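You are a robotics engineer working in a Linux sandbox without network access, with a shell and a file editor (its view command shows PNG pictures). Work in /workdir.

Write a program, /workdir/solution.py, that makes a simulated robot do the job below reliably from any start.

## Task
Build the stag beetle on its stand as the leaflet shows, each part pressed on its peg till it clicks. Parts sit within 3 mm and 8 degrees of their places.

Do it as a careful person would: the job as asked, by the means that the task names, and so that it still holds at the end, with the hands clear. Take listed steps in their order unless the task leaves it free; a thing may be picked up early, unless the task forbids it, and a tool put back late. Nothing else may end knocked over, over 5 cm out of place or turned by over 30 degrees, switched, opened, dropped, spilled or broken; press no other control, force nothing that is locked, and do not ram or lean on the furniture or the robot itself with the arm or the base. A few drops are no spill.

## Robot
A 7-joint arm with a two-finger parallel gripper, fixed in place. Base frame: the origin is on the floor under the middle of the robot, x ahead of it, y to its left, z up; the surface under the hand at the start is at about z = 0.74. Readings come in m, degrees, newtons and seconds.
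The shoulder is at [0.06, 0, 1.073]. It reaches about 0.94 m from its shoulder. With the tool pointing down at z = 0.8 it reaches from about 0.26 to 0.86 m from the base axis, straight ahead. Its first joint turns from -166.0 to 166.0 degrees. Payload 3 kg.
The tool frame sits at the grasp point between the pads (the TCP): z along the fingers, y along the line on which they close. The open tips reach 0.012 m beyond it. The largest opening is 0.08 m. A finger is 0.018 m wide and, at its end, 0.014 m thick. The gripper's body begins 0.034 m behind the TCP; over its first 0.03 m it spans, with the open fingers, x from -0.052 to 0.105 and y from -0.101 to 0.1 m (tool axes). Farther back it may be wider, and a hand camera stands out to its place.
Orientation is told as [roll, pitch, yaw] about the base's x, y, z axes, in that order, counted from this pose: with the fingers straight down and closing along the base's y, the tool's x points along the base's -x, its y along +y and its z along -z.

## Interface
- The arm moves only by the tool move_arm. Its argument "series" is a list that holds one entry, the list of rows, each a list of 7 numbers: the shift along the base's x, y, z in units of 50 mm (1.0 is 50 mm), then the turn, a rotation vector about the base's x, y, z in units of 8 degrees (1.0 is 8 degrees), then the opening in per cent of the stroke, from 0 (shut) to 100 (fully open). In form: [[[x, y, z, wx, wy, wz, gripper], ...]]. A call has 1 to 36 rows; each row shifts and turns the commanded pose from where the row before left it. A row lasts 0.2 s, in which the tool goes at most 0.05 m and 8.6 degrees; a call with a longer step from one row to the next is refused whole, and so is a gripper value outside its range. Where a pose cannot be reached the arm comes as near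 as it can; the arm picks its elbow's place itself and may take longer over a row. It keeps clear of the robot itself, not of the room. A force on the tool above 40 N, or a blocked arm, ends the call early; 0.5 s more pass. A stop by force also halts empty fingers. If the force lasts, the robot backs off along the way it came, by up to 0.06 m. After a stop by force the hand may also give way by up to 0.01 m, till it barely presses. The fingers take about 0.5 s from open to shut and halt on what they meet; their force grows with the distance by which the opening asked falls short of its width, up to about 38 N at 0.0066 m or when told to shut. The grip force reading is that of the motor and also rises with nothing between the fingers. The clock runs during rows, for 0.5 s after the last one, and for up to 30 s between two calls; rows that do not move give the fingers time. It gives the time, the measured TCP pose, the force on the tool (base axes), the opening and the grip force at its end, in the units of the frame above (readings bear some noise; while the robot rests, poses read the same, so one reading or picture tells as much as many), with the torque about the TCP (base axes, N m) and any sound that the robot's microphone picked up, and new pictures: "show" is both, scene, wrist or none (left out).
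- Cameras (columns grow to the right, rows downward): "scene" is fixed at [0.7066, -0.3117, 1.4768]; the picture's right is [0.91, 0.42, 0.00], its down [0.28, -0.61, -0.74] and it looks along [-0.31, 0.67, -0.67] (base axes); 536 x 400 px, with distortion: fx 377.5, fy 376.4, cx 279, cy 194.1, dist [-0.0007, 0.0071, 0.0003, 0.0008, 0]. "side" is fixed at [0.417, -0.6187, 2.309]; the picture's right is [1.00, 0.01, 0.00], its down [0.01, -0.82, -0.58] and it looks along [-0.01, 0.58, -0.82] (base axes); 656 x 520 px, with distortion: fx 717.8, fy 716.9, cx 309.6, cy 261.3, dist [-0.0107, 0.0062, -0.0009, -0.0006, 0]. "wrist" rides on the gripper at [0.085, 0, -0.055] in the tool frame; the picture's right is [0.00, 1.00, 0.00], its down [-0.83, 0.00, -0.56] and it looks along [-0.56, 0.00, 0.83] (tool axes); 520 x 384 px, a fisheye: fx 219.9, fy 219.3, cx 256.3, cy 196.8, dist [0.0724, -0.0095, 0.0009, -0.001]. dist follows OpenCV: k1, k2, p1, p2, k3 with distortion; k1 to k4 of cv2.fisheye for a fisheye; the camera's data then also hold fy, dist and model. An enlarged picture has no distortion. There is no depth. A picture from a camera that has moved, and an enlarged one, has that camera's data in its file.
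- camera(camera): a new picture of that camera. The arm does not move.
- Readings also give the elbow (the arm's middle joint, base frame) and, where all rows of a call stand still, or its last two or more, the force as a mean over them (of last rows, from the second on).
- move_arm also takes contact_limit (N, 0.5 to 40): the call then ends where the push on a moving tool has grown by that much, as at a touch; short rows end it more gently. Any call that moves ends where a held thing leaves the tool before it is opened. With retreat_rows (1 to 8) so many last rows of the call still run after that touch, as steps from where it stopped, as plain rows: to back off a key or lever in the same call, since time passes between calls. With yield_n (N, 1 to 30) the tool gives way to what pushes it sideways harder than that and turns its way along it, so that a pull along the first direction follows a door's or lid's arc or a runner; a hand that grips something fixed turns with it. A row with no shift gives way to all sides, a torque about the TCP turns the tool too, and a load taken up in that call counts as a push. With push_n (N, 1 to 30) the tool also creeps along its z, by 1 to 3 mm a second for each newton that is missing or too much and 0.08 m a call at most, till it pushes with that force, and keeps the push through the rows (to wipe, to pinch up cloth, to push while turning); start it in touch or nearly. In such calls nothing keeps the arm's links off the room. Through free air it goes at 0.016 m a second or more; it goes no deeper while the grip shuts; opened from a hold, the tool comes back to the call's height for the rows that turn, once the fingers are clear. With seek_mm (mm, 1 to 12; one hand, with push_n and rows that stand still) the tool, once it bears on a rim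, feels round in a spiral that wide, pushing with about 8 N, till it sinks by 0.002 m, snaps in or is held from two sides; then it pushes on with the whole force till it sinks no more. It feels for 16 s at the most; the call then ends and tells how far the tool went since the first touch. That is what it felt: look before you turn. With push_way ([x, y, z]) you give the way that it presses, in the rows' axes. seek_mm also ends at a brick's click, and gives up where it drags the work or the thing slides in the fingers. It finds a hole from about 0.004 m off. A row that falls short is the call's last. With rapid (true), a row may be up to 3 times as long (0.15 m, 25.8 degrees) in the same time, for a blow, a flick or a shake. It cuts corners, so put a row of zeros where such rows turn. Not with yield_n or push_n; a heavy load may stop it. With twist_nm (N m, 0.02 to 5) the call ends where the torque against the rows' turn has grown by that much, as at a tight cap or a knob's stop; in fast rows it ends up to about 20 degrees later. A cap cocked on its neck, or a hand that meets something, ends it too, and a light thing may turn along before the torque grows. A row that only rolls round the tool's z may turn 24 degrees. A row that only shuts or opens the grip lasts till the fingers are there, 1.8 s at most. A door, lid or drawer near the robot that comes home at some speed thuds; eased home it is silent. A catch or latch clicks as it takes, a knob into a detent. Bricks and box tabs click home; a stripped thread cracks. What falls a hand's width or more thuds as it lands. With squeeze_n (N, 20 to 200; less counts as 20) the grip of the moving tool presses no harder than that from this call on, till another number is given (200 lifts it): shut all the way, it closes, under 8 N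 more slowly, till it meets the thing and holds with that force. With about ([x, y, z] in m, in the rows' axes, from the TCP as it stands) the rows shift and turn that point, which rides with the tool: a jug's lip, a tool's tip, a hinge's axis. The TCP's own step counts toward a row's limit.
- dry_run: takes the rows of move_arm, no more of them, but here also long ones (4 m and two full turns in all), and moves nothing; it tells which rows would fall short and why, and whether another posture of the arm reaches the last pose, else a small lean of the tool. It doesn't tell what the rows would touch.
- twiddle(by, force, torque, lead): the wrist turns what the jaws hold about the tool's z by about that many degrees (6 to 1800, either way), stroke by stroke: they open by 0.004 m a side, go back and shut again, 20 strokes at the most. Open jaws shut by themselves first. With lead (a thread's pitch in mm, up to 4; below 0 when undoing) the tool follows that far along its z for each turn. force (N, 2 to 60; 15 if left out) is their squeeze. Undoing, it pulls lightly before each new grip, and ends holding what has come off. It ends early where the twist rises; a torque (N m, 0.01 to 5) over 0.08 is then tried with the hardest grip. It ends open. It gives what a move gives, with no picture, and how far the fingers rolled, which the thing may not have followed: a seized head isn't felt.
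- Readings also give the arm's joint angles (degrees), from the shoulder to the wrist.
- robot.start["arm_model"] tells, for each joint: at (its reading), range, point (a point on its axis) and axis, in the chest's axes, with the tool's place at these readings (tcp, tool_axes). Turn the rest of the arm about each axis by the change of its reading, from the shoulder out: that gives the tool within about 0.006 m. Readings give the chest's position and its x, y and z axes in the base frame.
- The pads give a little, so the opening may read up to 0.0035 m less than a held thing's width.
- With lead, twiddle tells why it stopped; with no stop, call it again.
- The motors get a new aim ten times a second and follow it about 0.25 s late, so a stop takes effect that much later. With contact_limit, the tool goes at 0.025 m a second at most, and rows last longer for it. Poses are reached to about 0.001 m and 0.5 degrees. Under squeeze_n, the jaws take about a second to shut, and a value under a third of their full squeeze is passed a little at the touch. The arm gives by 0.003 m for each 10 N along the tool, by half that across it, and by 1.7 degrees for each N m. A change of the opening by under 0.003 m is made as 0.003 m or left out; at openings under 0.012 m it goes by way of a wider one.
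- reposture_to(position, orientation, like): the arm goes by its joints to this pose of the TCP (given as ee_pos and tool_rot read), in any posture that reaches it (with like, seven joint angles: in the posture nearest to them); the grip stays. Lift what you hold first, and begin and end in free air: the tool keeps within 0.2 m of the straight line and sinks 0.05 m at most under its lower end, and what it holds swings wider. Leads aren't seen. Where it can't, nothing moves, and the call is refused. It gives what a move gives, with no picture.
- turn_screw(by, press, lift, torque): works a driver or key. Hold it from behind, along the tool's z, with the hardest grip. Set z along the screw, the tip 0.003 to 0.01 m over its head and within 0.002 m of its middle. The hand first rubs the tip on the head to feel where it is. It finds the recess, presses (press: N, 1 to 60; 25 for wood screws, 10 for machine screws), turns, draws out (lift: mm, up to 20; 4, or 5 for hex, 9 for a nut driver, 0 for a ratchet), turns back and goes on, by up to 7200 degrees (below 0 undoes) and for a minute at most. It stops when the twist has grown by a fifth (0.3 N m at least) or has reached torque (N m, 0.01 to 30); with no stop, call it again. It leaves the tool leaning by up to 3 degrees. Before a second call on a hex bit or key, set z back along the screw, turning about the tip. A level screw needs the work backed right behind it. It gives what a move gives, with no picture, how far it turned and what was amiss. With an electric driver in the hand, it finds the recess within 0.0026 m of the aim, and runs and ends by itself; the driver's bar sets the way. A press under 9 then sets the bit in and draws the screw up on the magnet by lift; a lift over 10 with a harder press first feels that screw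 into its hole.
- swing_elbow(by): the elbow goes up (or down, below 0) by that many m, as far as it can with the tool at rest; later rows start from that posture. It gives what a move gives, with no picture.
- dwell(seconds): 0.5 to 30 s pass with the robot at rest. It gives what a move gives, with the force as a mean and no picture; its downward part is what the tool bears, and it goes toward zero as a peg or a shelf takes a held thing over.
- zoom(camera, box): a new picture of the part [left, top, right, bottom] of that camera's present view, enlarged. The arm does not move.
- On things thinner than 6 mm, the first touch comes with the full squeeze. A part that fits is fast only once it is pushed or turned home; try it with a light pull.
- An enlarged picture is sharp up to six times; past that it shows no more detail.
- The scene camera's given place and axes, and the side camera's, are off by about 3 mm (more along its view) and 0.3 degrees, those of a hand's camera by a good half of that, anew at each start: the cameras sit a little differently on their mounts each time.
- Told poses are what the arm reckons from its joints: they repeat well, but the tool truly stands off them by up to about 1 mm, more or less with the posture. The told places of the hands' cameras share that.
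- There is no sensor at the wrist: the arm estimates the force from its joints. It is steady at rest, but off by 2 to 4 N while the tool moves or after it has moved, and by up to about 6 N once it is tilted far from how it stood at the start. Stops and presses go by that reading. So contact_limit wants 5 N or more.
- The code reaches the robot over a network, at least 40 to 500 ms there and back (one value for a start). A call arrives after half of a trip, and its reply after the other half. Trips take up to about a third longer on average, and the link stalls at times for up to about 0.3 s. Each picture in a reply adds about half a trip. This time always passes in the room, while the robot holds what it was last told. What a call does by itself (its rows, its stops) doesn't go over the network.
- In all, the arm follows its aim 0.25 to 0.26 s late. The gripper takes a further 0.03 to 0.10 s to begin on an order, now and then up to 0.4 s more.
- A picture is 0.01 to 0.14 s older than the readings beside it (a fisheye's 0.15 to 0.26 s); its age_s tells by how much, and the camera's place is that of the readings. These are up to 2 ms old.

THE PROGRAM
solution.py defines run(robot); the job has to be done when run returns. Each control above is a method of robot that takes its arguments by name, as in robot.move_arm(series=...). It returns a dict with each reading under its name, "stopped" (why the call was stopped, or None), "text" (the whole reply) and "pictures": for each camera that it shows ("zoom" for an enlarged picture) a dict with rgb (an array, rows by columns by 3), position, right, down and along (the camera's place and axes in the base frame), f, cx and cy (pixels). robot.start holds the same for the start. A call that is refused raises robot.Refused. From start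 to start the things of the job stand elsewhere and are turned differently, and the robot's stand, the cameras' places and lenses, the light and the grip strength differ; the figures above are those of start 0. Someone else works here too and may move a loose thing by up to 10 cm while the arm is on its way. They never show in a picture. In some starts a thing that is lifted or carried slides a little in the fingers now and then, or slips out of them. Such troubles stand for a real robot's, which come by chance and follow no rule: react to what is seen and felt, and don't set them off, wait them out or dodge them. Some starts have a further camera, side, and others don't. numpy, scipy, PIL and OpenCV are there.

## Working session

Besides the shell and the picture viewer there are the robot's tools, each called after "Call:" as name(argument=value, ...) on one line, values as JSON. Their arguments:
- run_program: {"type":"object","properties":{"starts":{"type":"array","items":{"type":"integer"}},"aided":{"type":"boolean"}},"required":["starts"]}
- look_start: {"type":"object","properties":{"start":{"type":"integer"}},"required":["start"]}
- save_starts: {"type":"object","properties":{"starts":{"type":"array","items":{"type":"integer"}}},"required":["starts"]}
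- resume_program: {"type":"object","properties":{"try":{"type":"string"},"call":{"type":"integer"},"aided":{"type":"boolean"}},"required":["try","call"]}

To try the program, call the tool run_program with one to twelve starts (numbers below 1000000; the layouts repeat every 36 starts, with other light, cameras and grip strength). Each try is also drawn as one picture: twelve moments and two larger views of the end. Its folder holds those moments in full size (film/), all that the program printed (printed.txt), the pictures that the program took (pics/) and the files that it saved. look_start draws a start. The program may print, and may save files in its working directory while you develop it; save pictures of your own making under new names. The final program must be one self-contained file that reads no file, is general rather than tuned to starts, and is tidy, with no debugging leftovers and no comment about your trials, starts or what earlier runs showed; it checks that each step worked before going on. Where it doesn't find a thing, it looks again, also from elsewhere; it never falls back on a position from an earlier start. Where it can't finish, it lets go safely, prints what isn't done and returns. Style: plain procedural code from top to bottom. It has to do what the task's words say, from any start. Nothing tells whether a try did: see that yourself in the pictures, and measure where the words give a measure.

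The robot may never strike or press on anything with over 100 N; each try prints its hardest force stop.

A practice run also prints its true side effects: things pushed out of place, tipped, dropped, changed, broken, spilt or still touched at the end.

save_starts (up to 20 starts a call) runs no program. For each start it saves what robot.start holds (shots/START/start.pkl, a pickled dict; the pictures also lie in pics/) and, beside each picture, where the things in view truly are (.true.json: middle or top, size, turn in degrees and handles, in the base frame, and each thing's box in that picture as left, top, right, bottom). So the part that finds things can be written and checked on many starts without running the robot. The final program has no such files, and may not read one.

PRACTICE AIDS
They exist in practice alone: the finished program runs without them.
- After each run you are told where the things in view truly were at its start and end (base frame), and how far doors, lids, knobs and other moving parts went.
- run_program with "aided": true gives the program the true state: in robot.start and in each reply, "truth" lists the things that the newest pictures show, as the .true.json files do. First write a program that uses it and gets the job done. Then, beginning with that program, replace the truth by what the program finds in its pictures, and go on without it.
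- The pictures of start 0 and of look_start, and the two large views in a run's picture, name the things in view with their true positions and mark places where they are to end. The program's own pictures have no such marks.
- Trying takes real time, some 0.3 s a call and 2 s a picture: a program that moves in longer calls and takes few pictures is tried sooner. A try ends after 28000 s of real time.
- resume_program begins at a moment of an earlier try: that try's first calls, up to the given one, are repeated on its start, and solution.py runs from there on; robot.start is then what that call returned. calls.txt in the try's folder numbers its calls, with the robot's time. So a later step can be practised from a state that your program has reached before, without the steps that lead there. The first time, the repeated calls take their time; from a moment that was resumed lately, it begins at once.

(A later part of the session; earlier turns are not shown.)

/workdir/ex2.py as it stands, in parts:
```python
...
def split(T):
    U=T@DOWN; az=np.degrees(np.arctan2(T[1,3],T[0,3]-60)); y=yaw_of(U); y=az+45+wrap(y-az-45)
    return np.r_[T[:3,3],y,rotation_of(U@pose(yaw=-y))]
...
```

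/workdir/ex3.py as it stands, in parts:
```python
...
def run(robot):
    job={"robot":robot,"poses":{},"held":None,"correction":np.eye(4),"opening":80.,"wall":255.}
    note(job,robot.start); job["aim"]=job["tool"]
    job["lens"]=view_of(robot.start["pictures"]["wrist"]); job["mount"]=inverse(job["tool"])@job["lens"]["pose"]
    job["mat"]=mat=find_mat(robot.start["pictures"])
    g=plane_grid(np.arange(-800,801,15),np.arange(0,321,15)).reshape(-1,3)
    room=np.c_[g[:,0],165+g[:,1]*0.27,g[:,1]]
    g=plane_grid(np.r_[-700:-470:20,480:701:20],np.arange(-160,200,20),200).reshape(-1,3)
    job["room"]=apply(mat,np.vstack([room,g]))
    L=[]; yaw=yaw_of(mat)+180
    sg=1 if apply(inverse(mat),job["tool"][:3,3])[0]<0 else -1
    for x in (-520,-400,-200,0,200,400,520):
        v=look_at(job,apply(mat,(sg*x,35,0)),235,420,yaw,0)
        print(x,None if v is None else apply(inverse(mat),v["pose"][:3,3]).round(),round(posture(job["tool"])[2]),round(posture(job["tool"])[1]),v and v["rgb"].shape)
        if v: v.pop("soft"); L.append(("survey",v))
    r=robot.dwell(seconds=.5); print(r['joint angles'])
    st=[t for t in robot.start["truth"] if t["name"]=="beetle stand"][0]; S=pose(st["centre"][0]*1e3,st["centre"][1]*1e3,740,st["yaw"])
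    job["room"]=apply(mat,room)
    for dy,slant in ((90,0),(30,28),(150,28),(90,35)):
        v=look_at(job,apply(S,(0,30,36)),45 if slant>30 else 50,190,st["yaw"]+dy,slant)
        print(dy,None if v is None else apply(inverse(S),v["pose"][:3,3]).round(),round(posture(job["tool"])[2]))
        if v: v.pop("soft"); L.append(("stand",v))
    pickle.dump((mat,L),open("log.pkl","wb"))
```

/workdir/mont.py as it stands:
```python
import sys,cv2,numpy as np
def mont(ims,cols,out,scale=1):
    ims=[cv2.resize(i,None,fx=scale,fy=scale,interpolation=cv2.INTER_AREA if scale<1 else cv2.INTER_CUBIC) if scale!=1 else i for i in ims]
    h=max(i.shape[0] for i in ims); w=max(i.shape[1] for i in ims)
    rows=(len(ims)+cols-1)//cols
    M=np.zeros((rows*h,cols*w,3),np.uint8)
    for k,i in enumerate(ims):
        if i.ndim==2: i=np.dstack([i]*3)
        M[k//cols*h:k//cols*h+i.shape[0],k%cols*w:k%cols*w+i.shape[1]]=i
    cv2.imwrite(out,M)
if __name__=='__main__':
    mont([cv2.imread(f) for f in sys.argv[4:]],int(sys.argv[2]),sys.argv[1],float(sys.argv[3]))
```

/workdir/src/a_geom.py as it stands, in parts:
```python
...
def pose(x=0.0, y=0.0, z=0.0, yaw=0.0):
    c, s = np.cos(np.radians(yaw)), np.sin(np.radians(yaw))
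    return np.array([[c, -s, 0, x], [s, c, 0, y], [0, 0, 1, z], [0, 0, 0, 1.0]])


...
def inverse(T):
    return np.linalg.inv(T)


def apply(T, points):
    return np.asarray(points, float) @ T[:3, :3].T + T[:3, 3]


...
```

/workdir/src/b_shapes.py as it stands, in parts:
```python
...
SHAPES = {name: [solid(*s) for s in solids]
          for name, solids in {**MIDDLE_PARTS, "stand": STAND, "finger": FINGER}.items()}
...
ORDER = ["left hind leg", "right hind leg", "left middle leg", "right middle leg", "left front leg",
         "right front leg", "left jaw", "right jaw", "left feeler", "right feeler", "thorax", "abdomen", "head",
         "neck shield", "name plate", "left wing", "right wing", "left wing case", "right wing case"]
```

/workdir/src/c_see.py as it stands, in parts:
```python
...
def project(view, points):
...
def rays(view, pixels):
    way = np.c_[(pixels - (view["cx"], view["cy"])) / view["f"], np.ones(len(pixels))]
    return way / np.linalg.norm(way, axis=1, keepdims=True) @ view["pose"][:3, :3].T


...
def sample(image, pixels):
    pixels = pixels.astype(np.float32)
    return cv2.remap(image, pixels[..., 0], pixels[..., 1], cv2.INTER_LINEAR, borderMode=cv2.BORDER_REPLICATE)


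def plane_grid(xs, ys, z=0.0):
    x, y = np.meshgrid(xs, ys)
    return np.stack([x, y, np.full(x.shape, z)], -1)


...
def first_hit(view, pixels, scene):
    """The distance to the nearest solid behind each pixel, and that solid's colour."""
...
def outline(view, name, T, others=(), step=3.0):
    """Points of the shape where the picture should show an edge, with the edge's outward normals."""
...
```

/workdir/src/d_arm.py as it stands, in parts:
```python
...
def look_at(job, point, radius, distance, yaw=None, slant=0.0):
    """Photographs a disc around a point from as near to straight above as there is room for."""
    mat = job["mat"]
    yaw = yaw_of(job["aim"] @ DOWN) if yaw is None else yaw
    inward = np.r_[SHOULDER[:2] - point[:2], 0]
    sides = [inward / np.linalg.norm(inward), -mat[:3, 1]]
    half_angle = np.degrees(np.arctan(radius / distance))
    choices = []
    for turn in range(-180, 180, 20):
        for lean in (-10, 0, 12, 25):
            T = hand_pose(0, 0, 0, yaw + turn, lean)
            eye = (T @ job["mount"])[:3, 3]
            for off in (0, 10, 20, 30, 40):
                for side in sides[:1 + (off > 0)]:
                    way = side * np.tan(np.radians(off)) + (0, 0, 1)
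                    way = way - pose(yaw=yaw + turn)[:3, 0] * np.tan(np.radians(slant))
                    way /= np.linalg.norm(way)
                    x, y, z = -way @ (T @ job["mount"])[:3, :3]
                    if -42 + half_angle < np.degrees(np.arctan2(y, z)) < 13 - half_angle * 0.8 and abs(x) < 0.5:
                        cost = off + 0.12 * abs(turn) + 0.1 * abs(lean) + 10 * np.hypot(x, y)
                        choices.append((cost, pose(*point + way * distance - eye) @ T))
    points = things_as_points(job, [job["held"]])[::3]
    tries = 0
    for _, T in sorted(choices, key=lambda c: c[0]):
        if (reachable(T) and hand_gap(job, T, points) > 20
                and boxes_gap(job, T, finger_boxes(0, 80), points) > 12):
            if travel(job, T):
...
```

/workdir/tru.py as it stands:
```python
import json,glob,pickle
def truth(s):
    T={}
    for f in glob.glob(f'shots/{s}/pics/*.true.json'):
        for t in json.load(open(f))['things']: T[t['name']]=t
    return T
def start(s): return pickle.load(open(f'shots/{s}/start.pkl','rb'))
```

View /workdir/v/a.png

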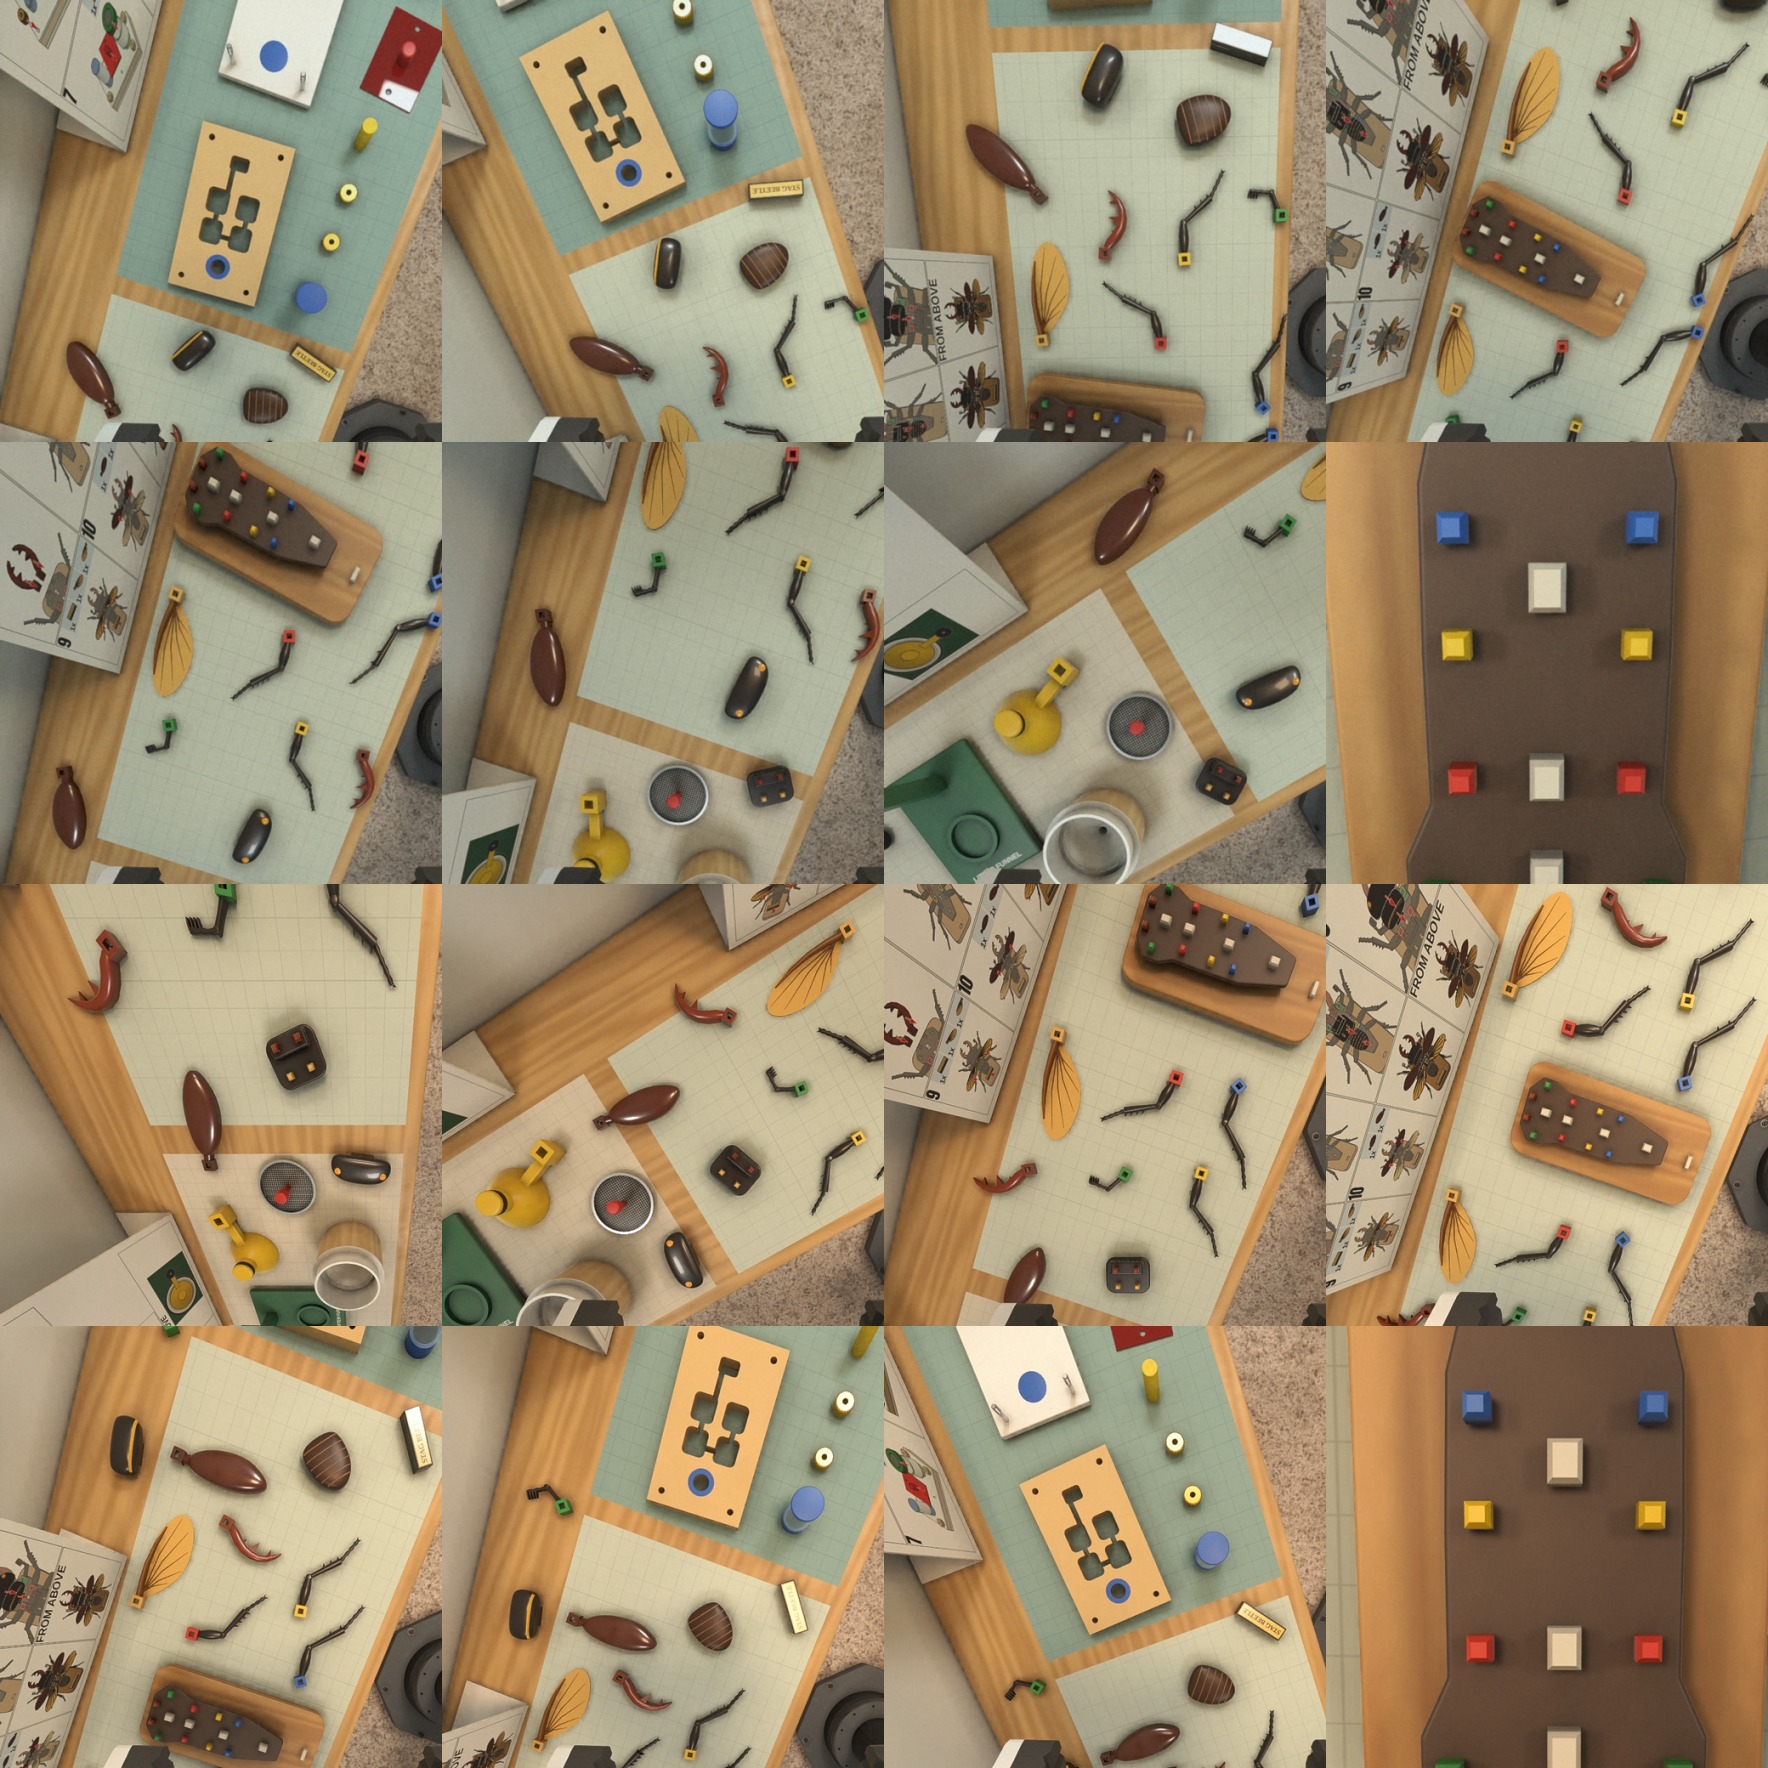

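```bash
cd /workdir; python3 - <<'E'
s=open('src/d_arm.py').read()
s=s.replace("for lean in (-10, 0, 12, 25):","for lean in (-10, 0, 10, 18, 26):").replace("if -42 + half_angle < np.degrees(np.arctan2(y, z)) < 13 - half_angle * 0.8 and","if -46 + half_angle < np.degrees(np.arctan2(y, z)) < 13 - half_angle * 0.7 and")
open('src/d_arm.py','w').write(s)
s=open('ex3.py').read()
s=s.replace("(-520,-400,-200,0,200,400,520)","(-510,-350,-180,0,180,350,510)").replace("235,420","235,400")
s=s.replace("        print(x,None","        if v is None: print(x,None").replace("        print(dy,","        if v is None: print(dy,").replace("    r=robot.dwell(seconds=.5); print(r['joint angles'])\n","")
s=s.replace("((90,0),(30,28),(150,28),(90,35))","((90,0),(20,30),(160,30),(90,38))")
open('ex3.py','w').write(s)
E
cat src/[a-d]*.py ex3.py > solution.py
```

```text
(no output)
```

Call:
run_program(starts=[0,1,13,23,25,27,31,34], aided=true)

```text
start 0: the program ran to its end; ended at 38 s after 22 calls; force stops 0; side effects: none; picture: runs/014_start0/film.png
truly, at the start (base frame, m): beetle stand middle [0.375, 0.421, 0.762], turned -46.0 degrees; beetle abdomen middle [0.602, 0.143, 0.751], turned 125.0 degrees; beetle thorax middle [0.085, 0.627, 0.759], turned -55.0 degrees; neck shield middle [0.778, 0.36, 0.754], turned -4.0 degrees; beetle head middle [0.011, 0.684, 0.752], turned 142.0 degrees; name plate middle [0.732, 0.197, 0.747], turned 129.0 degrees; left front leg middle [0.315, 0.544, 0.746], turned -37.0 degrees; left middle leg middle [0.189, 0.582, 0.746], turned -51.0 degrees; left hind leg middle [0.222, 0.47, 0.746], turned -75.0 degrees; left jaw middle [0.253, 0.714, 0.746], turned -138.0 degrees; left feeler middle [0.23, 0.649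, 0.746], turned -45.0 degrees; left wing middle [0.362, 0.624, 0.745], turned -44.0 degrees; left wing case middle [0.137, 0.769, 0.748], turned -148.0 degrees; right front leg middle [0.516, 0.374, 0.746], turned -54.0 degrees; right middle leg middle [0.528, 0.213, 0.746], turned -36.0 degrees; right hind leg middle [0.445, 0.249, 0.746], turned -6.0 degrees
truly, at the end (base frame, m): beetle stand middle [0.375, 0.421, 0.762], turned -46.0 degrees; beetle abdomen middle [0.602, 0.143, 0.751], turned 125.0 degrees; beetle thorax middle [0.085, 0.627, 0.759], turned -55.0 degrees; neck shield middle [0.778, 0.36, 0.754], turned -4.0 degrees; beetle head middle [0.011, 0.684, 0.752], turned 142.0 degrees; name plate middle [0.732, 0.197, 0.747], turned 129.0 degrees; left front leg middle [0.315, 0.544, 0.746], turned -37.0 degrees; left middle leg middle [0.189, 0.582, 0.746], turned -51.0 degrees; left hind leg middle [0.222, 0.47, 0.746], turned -75.0 degrees; left jaw middle [0.253, 0.714, 0.746], turned -138.0 degrees; left feeler middle [0.23, 0.649, 0.746], turned -45.0 degrees; left wing middle [0.362, 0.624, 0.745], turned -44.0 degrees; left wing case middle [0.137, 0.769, 0.748], turned -148.0 degrees; right front leg middle [0.516, 0.374, 0.746], turned -54.0 degrees; right middle leg middle [0.528, 0.213, 0.746], turned -36.0 degrees; right hind leg middle [0.445, 0.249, 0.746], turned -6.0 degrees

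start 1: the program ran to its end; ended at 35 s after 22 calls; force stops 0; side effects: none; picture: runs/014_start1/film.png
truly, at the start (base frame, m): beetle stand middle [0.554, 0.075, 0.762], turned -87.0 degrees; beetle abdomen middle [0.54, -0.321, 0.751], turned 115.0 degrees; beetle thorax middle [0.717, 0.478, 0.759], turned 34.0 degrees; neck shield middle [0.759, -0.225, 0.754], turned 147.0 degrees; beetle head middle [0.46, 0.542, 0.752], turned -69.0 degrees; name plate middle [0.456, -0.36, 0.747], turned 2.0 degrees; left front leg middle [0.579, 0.221, 0.746], turned -86.0 degrees; left middle leg middle [0.45, 0.27, 0.746], turned -73.0 degrees; left hind leg middle [0.437, 0.243, 0.746], turned -121.0 degrees; left jaw middle [0.498, 0.438, 0.746], turned -9.0 degrees; left feeler middle [0.617, 0.398, 0.746], turned -82.0 degrees; left wing middle [0.675, 0.224, 0.745], turned -92.0 degrees; left wing case middle [0.733, 0.384, 0.748], turned -7.0 degrees; right front leg middle [0.568, -0.043, 0.746], turned -90.0 degrees; right middle leg middle [0.447, -0.174, 0.746], turned -96.0 degrees; right hind leg middle [0.445, -0.086, 0.746], turned -54.0 degrees
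truly, at the end (base frame, m): beetle stand middle [0.554, 0.075, 0.762], turned -87.0 degrees; beetle abdomen middle [0.54, -0.321, 0.751], turned 115.0 degrees; beetle thorax middle [0.717, 0.478, 0.759], turned 34.0 degrees; neck shield middle [0.759, -0.225, 0.754], turned 147.0 degrees; beetle head middle [0.46, 0.542, 0.752], turned -69.0 degrees; name plate middle [0.456, -0.36, 0.747], turned 2.0 degrees; left front leg middle [0.579, 0.221, 0.746], turned -86.0 degrees; left middle leg middle [0.45, 0.27, 0.746], turned -73.0 degrees; left hind leg middle [0.437, 0.243, 0.746], turned -121.0 degrees; left jaw middle [0.498, 0.438, 0.746], turned -9.0 degrees; left feeler middle [0.617, 0.398, 0.746], turned -82.0 degrees; left wing middle [0.675, 0.224, 0.745], turned -92.0 degrees; left wing case middle [0.733, 0.384, 0.748], turned -7.0 degrees; right front leg middle [0.568, -0.043, 0.746], turned -90.0 degrees; right middle leg middle [0.447, -0.174, 0.746], turned -96.0 degrees; right hind leg middle [0.445, -0.086, 0.746], turned -54.0 degrees

start 13: the program ran to its end; ended at 38 s after 22 calls; force stops 0; side effects: none; picture: runs/014_start13/film.png
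truly, at the start (base frame, m): beetle stand middle [0.517, 0.169, 0.762], turned -84.0 degrees; beetle abdomen middle [0.461, -0.244, 0.751], turned -41.0 degrees; beetle thorax middle [0.459, 0.557, 0.759], turned -121.0 degrees; neck shield middle [0.691, -0.117, 0.754], turned -154.0 degrees; beetle head middle [0.446, 0.651, 0.752], turned -16.0 degrees; name plate middle [0.572, -0.13, 0.747], turned -24.0 degrees; left front leg middle [0.567, 0.311, 0.746], turned -78.0 degrees; left middle leg middle [0.436, 0.43, 0.746], turned -94.0 degrees; left hind leg middle [0.44, 0.325, 0.746], turned -120.0 degrees; left jaw middle [0.582, 0.397, 0.746], turned -97.0 degrees; left feeler middle [0.551, 0.471, 0.746], turned -114.0 degrees; left wing middle [0.674, 0.358, 0.745], turned -99.0 degrees; left wing case middle [0.682, 0.502, 0.748], turned -84.0 degrees; right front leg middle [0.575, 0.041, 0.746], turned -96.0 degrees; right middle leg middle [0.458, -0.1, 0.746], turned -77.0 degrees; right hind leg middle [0.437, 0.02, 0.746], turned -52.0 degrees
truly, at the end (base frame, m): beetle stand middle [0.517, 0.169, 0.762], turned -84.0 degrees; beetle abdomen middle [0.461, -0.244, 0.751], turned -41.0 degrees; beetle thorax middle [0.459, 0.557, 0.759], turned -121.0 degrees; neck shield middle [0.691, -0.117, 0.754], turned -154.0 degrees; beetle head middle [0.446, 0.651, 0.752], turned -16.0 degrees; name plate middle [0.572, -0.13, 0.747], turned -24.0 degrees; left front leg middle [0.567, 0.311, 0.746], turned -78.0 degrees; left middle leg middle [0.436, 0.43, 0.746], turned -94.0 degrees; left hind leg middle [0.44, 0.325, 0.746], turned -120.0 degrees; left jaw middle [0.582, 0.397, 0.746], turned -97.0 degrees; left feeler middle [0.551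, 0.471, 0.746], turned -114.0 degrees; left wing middle [0.674, 0.358, 0.745], turned -99.0 degrees; left wing case middle [0.682, 0.502, 0.748], turned -84.0 degrees; right front leg middle [0.575, 0.041, 0.746], turned -96.0 degrees; right middle leg middle [0.458, -0.1, 0.746], turned -77.0 degrees; right hind leg middle [0.437, 0.02, 0.746], turned -52.0 degrees

start 23: the program ran to its end; ended at 42 s after 22 calls; force stops 0; side effects: none; picture: runs/014_start23/film.png
truly, at the start (base frame, m): beetle stand middle [0.275, 0.444, 0.762], turned -41.0 degrees; beetle abdomen middle [0.634, 0.218, 0.751], turned 113.0 degrees; beetle thorax middle [-0.022, 0.743, 0.759], turned -13.0 degrees; neck shield middle [0.698, 0.377, 0.754], turned -109.0 degrees; beetle head middle [0.059, 0.724, 0.752], turned 46.0 degrees; name plate middle [0.552, 0.107, 0.747], turned 17.0 degrees; left front leg middle [0.209, 0.58, 0.746], turned -37.0 degrees; left middle leg middle [0.05, 0.577, 0.746], turned -39.0 degrees; left hind leg middle [0.117, 0.506, 0.746], turned -75.0 degrees; left jaw middle [0.127, 0.794, 0.746], turned 73.0 degrees; left feeler middle [0.093, 0.655, 0.746], turned -72.0 degrees; left wing middle [0.24, 0.68, 0.745], turned -37.0 degrees; left wing case middle [0.231, 0.83, 0.748], turned -76.0 degrees; right front leg middle [0.408, 0.39, 0.746], turned -50.0 degrees; right middle leg middle [0.445, 0.176, 0.746], turned -110.0 degrees; right hind leg middle [0.335, 0.295, 0.746], turned -9.0 degrees
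truly, at the end (base frame, m): beetle stand middle [0.275, 0.444, 0.762], turned -41.0 degrees; beetle abdomen middle [0.634, 0.218, 0.751], turned 113.0 degrees; beetle thorax middle [-0.022, 0.743, 0.759], turned -13.0 degrees; neck shield middle [0.698, 0.377, 0.754], turned -109.0 degrees; beetle head middle [0.059, 0.724, 0.752], turned 46.0 degrees; name plate middle [0.552, 0.107, 0.747], turned 17.0 degrees; left front leg middle [0.209, 0.58, 0.746], turned -37.0 degrees; left middle leg middle [0.05, 0.577, 0.746], turned -39.0 degrees; left hind leg middle [0.117, 0.506, 0.746], turned -75.0 degrees; left jaw middle [0.127, 0.794, 0.746], turned 73.0 degrees; left feeler middle [0.093, 0.655, 0.746], turned -72.0 degrees; left wing middle [0.24, 0.68, 0.745], turned -37.0 degrees; left wing case middle [0.231, 0.83, 0.748], turned -76.0 degrees; right front leg middle [0.408, 0.39, 0.746], turned -50.0 degrees; right middle leg middle [0.445, 0.176, 0.746], turned -110.0 degrees; right hind leg middle [0.335, 0.295, 0.746], turned -9.0 degrees

start 25: the program ran to its end; ended at 39 s after 22 calls; force stops 0; side effects: none; picture: runs/014_start25/film.png
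truly, at the start (base frame, m): beetle stand middle [0.551, 0.251, 0.762], turned -43.0 degrees; beetle abdomen middle [0.812, -0.059, 0.751], turned -32.0 degrees; beetle thorax middle [0.259, 0.451, 0.759], turned 167.0 degrees; neck shield middle [0.859, 0.01, 0.754], turned -75.0 degrees; beetle head middle [0.4, 0.689, 0.752], turned -121.0 degrees; name plate middle [0.829, -0.119, 0.747], turned -135.0 degrees; left front leg middle [0.492, 0.367, 0.746], turned -37.0 degrees; left middle leg middle [0.358, 0.392, 0.746], turned -40.0 degrees; left hind leg middle [0.396, 0.291, 0.746], turned -76.0 degrees; left jaw middle [0.541, 0.602, 0.746], turned 146.0 degrees; left feeler middle [0.363, 0.5, 0.746], turned -40.0 degrees; left wing middle [0.537, 0.455, 0.745], turned -37.0 degrees; left wing case middle [0.448, 0.573, 0.748], turned -47.0 degrees; right front leg middle [0.677, 0.204, 0.746], turned -43.0 degrees; right middle leg middle [0.666, 0.022, 0.746], turned -26.0 degrees; right hind leg middle [0.61, 0.087, 0.746], turned -13.0 degrees
truly, at the end (base frame, m): beetle stand middle [0.551, 0.251, 0.762], turned -43.0 degrees; beetle abdomen middle [0.812, -0.059, 0.751], turned -32.0 degrees; beetle thorax middle [0.259, 0.451, 0.759], turned 167.0 degrees; neck shield middle [0.859, 0.01, 0.754], turned -75.0 degrees; beetle head middle [0.4, 0.689, 0.752], turned -121.0 degrees; name plate middle [0.829, -0.119, 0.747], turned -135.0 degrees; left front leg middle [0.492, 0.367, 0.746], turned -37.0 degrees; left middle leg middle [0.358, 0.392, 0.746], turned -40.0 degrees; left hind leg middle [0.396, 0.291, 0.746], turned -76.0 degrees; left jaw middle [0.541, 0.602, 0.746], turned 146.0 degrees; left feeler middle [0.363, 0.5,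 0.746], turned -40.0 degrees; left wing middle [0.537, 0.455, 0.745], turned -37.0 degrees; left wing case middle [0.448, 0.573, 0.748], turned -47.0 degrees; right front leg middle [0.677, 0.204, 0.746], turned -43.0 degrees; right middle leg middle [0.666, 0.022, 0.746], turned -26.0 degrees; right hind leg middle [0.61, 0.087, 0.746], turned -13.0 degrees

start 27: the program ran to its end; ended at 37 s after 22 calls; force stops 0; side effects: none; picture: runs/014_start27/film.png
truly, at the start (base frame, m): beetle stand middle [0.494, -0.245, 0.762], turned -138.0 degrees; beetle abdomen middle [0.219, -0.534, 0.751], turned -38.0 degrees; beetle thorax middle [0.765, 0.12, 0.759], turned 164.0 degrees; neck shield middle [0.326, -0.653, 0.754], turned 147.0 degrees; beetle head middle [0.865, -0.212, 0.752], turned -154.0 degrees; name plate middle [0.114, -0.447, 0.747], turned -120.0 degrees; left front leg middle [0.633, -0.196, 0.746], turned -129.0 degrees; left middle leg middle [0.659, -0.021, 0.746], turned -161.0 degrees; left hind leg middle [0.541, -0.081, 0.746], turned -165.0 degrees; left jaw middle [0.821, -0.045, 0.746], turned -41.0 degrees; left feeler middle [0.724, -0.113, 0.746], turned -111.0 degrees; left wing middle [0.723, -0.233, 0.745], turned -129.0 degrees; left wing case middle [0.917, -0.105, 0.748], turned 130.0 degrees; right front leg middle [0.43, -0.375, 0.746], turned -136.0 degrees; right middle leg middle [0.303, -0.408, 0.746], turned -132.0 degrees; right hind leg middle [0.33, -0.295, 0.746], turned -95.0 degrees
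truly, at the end (base frame, m): beetle stand middle [0.494, -0.245, 0.762], turned -138.0 degrees; beetle abdomen middle [0.219, -0.534, 0.751], turned -38.0 degrees; beetle thorax middle [0.765, 0.12, 0.759], turned 164.0 degrees; neck shield middle [0.326, -0.653, 0.754], turned 147.0 degrees; beetle head middle [0.865, -0.212, 0.752], turned -154.0 degrees; name plate middle [0.114, -0.447, 0.747], turned -120.0 degrees; left front leg middle [0.633, -0.196, 0.746], turned -129.0 degrees; left middle leg middle [0.659, -0.021, 0.746], turned -161.0 degrees; left hind leg middle [0.541, -0.081, 0.746], turned -165.0 degrees; left jaw middle [0.821, -0.045, 0.746], turned -41.0 degrees; left feeler middle [0.724, -0.113, 0.746], turned -111.0 degrees; left wing middle [0.723, -0.233, 0.745], turned -129.0 degrees; left wing case middle [0.917, -0.105, 0.748], turned 130.0 degrees; right front leg middle [0.43, -0.375, 0.746], turned -136.0 degrees; right middle leg middle [0.303, -0.408, 0.746], turned -132.0 degrees; right hind leg middle [0.33, -0.295, 0.746], turned -95.0 degrees

start 31: the program ran to its end; ended at 40 s after 22 calls; force stops 0; side effects: none; picture: runs/014_start31/film.png
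truly, at the start (base frame, m): beetle stand middle [0.614, 0.124, 0.762], turned -91.0 degrees; beetle abdomen middle [0.614, -0.237, 0.751], turned -76.0 degrees; beetle thorax middle [0.566, 0.479, 0.759], turned 156.0 degrees; neck shield middle [0.693, -0.184, 0.754], turned -88.0 degrees; beetle head middle [0.493, 0.464, 0.752], turned 96.0 degrees; name plate middle [0.605, -0.296, 0.747], turned -178.0 degrees; left front leg middle [0.689, 0.27, 0.746], turned 75.0 degrees; left middle leg middle [0.571, 0.367, 0.746], turned -91.0 degrees; left hind leg middle [0.54, 0.275, 0.746], turned -120.0 degrees; left jaw middle [0.731, 0.515, 0.746], turned -37.0 degrees; left feeler middle [0.654, 0.378, 0.746], turned -108.0 degrees; left wing middle [0.783, 0.27, 0.745], turned -87.0 degrees; left wing case middle [0.838, 0.427, 0.748], turned -53.0 degrees; right front leg middle [0.68, 0.005, 0.746], turned -91.0 degrees; right middle leg middle [0.575, -0.124, 0.746], turned -80.0 degrees; right hind leg middle [0.547, 0.0, 0.746], turned 101.0 degrees
truly, at the end (base frame, m): beetle stand middle [0.614, 0.124, 0.762], turned -91.0 degrees; beetle abdomen middle [0.614, -0.237, 0.751], turned -76.0 degrees; beetle thorax middle [0.566, 0.479, 0.759], turned 156.0 degrees; neck shield middle [0.693, -0.184, 0.754], turned -88.0 degrees; beetle head middle [0.493, 0.464, 0.752], turned 96.0 degrees; name plate middle [0.605, -0.296, 0.747], turned -178.0 degrees; left front leg middle [0.689, 0.27, 0.746], turned 75.0 degrees; left middle leg middle [0.571, 0.367, 0.746], turned -91.0 degrees; left hind leg middle [0.54, 0.275, 0.746], turned -120.0 degrees; left jaw middle [0.731, 0.515, 0.746], turned -37.0 degrees; left feeler middle [0.654, 0.378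, 0.746], turned -108.0 degrees; left wing middle [0.783, 0.27, 0.745], turned -87.0 degrees; left wing case middle [0.838, 0.427, 0.748], turned -53.0 degrees; right front leg middle [0.68, 0.005, 0.746], turned -91.0 degrees; right middle leg middle [0.575, -0.124, 0.746], turned -80.0 degrees; right hind leg middle [0.547, 0.0, 0.746], turned 101.0 degrees

start 34: the program ran to its end; ended at 35 s after 22 calls; force stops 0; side effects: none; picture: runs/014_start34/film.png
truly, at the start (base frame, m): beetle stand middle [0.497, 0.248, 0.762], turned -49.0 degrees; beetle abdomen middle [0.875, 0.154, 0.751], turned -40.0 degrees; beetle thorax middle [0.216, 0.499, 0.759], turned -154.0 degrees; neck shield middle [0.768, -0.109, 0.754], turned 48.0 degrees; beetle head middle [0.36, 0.672, 0.752], turned 153.0 degrees; name plate middle [0.82, 0.014, 0.747], turned 111.0 degrees; left front leg middle [0.394, 0.392, 0.746], turned 35.0 degrees; left middle leg middle [0.257, 0.357, 0.746], turned -49.0 degrees; left hind leg middle [0.342, 0.268, 0.746], turned -39.0 degrees; left jaw middle [0.42, 0.542, 0.746], turned -44.0 degrees; left feeler middle [0.335, 0.478, 0.746], turned -79.0 degrees; left wing middle [0.48, 0.451, 0.745], turned -42.0 degrees; left wing case middle [0.479, 0.623, 0.748], turned 140.0 degrees; right front leg middle [0.62, 0.176, 0.746], turned -49.0 degrees; right middle leg middle [0.605, 0.034, 0.746], turned -50.0 degrees; right hind leg middle [0.541, 0.087, 0.746], turned -14.0 degrees
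truly, at the end (base frame, m): beetle stand middle [0.497, 0.248, 0.762], turned -49.0 degrees; beetle abdomen middle [0.875, 0.154, 0.751], turned -40.0 degrees; beetle thorax middle [0.216, 0.499, 0.759], turned -154.0 degrees; neck shield middle [0.768, -0.109, 0.754], turned 48.0 degrees; beetle head middle [0.36, 0.672, 0.752], turned 153.0 degrees; name plate middle [0.82, 0.014, 0.747], turned 111.0 degrees; left front leg middle [0.394, 0.392, 0.746], turned 35.0 degrees; left middle leg middle [0.257, 0.357, 0.746], turned -49.0 degrees; left hind leg middle [0.342, 0.268, 0.746], turned -39.0 degrees; left jaw middle [0.42, 0.542, 0.746], turned -44.0 degrees; left feeler middle [0.335, 0.478, 0.746], turned -79.0 degrees; left wing middle [0.48, 0.451, 0.745], turned -42.0 degrees; left wing case middle [0.479, 0.623, 0.748], turned 140.0 degrees; right front leg middle [0.62, 0.176, 0.746], turned -49.0 degrees; right middle leg middle [0.605, 0.034, 0.746], turned -50.0 degrees; right hind leg middle [0.541, 0.087, 0.746], turned -14.0 degrees
```

```bash
cd /workdir; cat > dv.py <<'E'
import glob,pickle,time,sys,os
for f in sorted(glob.glob('/workdir/src/[a-z]_*.py')): exec(compile(open(f).read(),f,'exec'))
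from mont import mont
import tru
ORIGIN={'right front leg':(-33.6,-32),'right middle leg':(-45.3,24),'right hind leg':(-30.4,48.4),'right feeler':(-12.5,-14.7),'right jaw':(-7.3,-32.5),'right wing':(-56,18),'right wing case':(-49.5,-9.5),'abdomen':(0,5.1),'head':(0,-8.7),'neck shield':(0,1.3)}
for k,v in list(ORIGIN.items()):
    if k.startswith('right'): ORIGIN['left'+k[5:]]=(-v[0],v[1])
def true_poses(T):
    out={}
    for t in (T.values() if isinstance(T,dict) else T):
        n=t['name'].replace('beetle ','')
        if n in SHAPES: out[n]=pose(t['centre'][0]*1e3,t['centre'][1]*1e3,t['foot_top_z'][0]*1e3,t['yaw'])@pose(*ORIGIN.get(n,(0,0)))
    return out
def soften(v):
    v['soft']=np.sqrt(cv2.GaussianBlur(v['rgb'].astype(np.float32),(0,0),0.8)+25); return v
def surveys():
    for f in sorted(glob.glob('runs/01[34]_start*/log.pkl')):
        s=int(f.split('start')[1].split('/')[0]); mat,L=pickle.load(open(f,'rb'))
        yield s,mat,[soften(v) for t,v in L if t=='survey'],[soften(v) for t,v in L if t=='stand']
def draw(v,scene,others=None,im=None,col=(255,255,0)):
    im=np.ascontiguousarray(v['rgb'][:,:,::-1]).copy() if im is None else im
    for n,T in scene:
        P,N=outline(v,n,T,[o for o in (scene if others is None else others) if o[1] is not T]+v.get('fingers',[]))
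        for p in project(v,apply(T,P)): cv2.circle(im,(int(p[0]*16),int(p[1]*16)),10,col,-1,cv2.LINE_AA,4)
    return im
E
cat > t2.py <<'E'
exec(open('dv.py').read())
acc={}
for s,mat,V,_ in surveys():
    P=true_poses(tru.truth(s)); sc=list(P.items()); row=[]
    for v in V:
        px=plane_grid(np.arange(0,v['rgb'].shape[1],2.),np.arange(0,v['rgb'].shape[0]-50,2.))[...,:2]; sh=px.shape[:2]
        d,c=first_hit(v,px.reshape(-1,2),sc); c=c.reshape(sh); rgb=sample(v['rgb'],px).astype(float)
        w=rays(v,px.reshape(-1,2)); g=apply(inverse(mat),v['pose'][:3,3]+w*((740-v['pose'][2,3])/w[:,2])[:,None]).reshape(*sh,3)
        m=(abs(g[...,0])<410)&(abs(g[...,1])<140)&(c=='')
        if m.sum()<500: continue
        white=np.median(rgb[m],0); row.append(white.round().astype(int).tolist())
        c[m]='mat'; c[(abs(g[...,0])>260)&(abs(g[...,0])<450)&(g[...,1]>180)&(g[...,1]<240)&(c=='')]='table'
        for k in np.unique(c):
            e=cv2.erode((c==k).astype(np.uint8),np.ones((2,2) if k in('hole','red','blue','green','yellow','white') else (3,3)))>0
            if e.any(): acc.setdefault(k,{}).setdefault(s,[]).append(rgb[e]/white)
    print(s,row[::2])
def feat(q):
    l=np.log(q+0.08); return np.c_[l[:,0]-l[:,1],l[:,1]-l[:,2],l.mean(1)]
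for k,d in acc.items():
    F=feat(np.vstack([np.vstack(x) for x in d.values()])); M=np.array([np.median(feat(np.vstack(x)),0) for x in d.values()])
    print(f'{k:7s}',np.percentile(F,[15,50,85],axis=0).T.round(2).tolist(),M.std(0).round(2))
E
python3 t2.py
```

```text
24 [[166, 174, 154], [184, 188, 162], [173, 178, 154], [166, 170, 148]]
35 [[198, 187, 153], [198, 186, 152], [210, 197, 160], [193, 183, 152]]
0 [[177, 176, 151], [181, 179, 154], [196, 193, 166], [165, 167, 148]]
1 [[156, 144, 120], [152, 138, 114], [159, 146, 120], [133, 121, 98]]
13 [[227, 214, 180], [223, 210, 177], [234, 220, 185], [255, 249, 212]]
23 [[218, 205, 175], [220, 206, 177], [231, 214, 181], [199, 191, 167]]
25 [[164, 163, 138], [179, 177, 151], [191, 188, 161], [188, 187, 161]]
27 [[134, 148, 139], [168, 181, 165], [150, 163, 150], [134, 145, 133]]
31 [[173, 171, 146], [180, 177, 151], [189, 185, 158], [190, 190, 166]]
34 [[169, 160, 141], [180, 169, 149], [163, 152, 133], [196, 185, 165]]
        [[-0.02, 0.06, 0.24], [-0.03, 0.01, 0.28], [-0.5, -0.13, 0.06]] [0.   0.   0.01]
black   [[0.04, 0.09, 0.14], [-0.05, 0.01, 0.06], [-1.16, -0.99, -0.59]] [0.01 0.01 0.05]
brown   [[0.16, 0.19, 0.24], [0.02, 0.05, 0.1], [-0.92, -0.75, -0.59]] [0.01 0.01 0.05]
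mat     [[-0.01, -0.0, 0.01], [-0.01, 0.0, 0.02], [-0.04, 0.08, 0.12]] [0. 0. 0.]
table   [[0.23, 0.25, 0.28], [0.29, 0.31, 0.34], [-0.39, -0.28, -0.2]] [0.   0.01 0.01]
yellow  [[0.02, 0.16, 0.2], [0.06, 0.39, 0.63], [-0.58, -0.09, 0.23]] [0.04 0.1  0.13]
hole    [[-0.21, 0.25, 0.67], [-0.18, 0.19, 0.67], [-1.43, -0.88, -0.33]] [0.03 0.05 0.12]
red     [[0.22, 0.69, 0.85], [0.01, 0.04, 0.1], [-1.07, -0.56, -0.34]] [0.05 0.01 0.1 ]
wood    [[0.25, 0.28, 0.31], [0.24, 0.28, 0.32], [-0.6, -0.33, -0.21]] [0.01 0.01 0.02]
amber   [[0.24, 0.25, 0.29], [0.42, 0.48, 0.53], [-0.47, -0.22, -0.15]] [0.01 0.01 0.03]
blue    [[-0.27, -0.18, -0.01], [-0.49, -0.42, -0.11], [-0.94, -0.48, -0.23]] [0.03 0.06 0.14]
green   [[-0.51, -0.39, -0.07], [0.17, 0.36, 0.47], [-1.14, -0.73, -0.43]] [0.05 0.03 0.12]
rust    [[0.29, 0.42, 0.48], [0.04, 0.11, 0.21], [-1.01, -0.89, -0.65]] [0.02 0.02 0.04]
white   [[0.06, 0.08, 0.15], [0.0, 0.02, 0.07], [-0.72, -0.17, 0.15]] [0.01 0.01 0.2 ]
```

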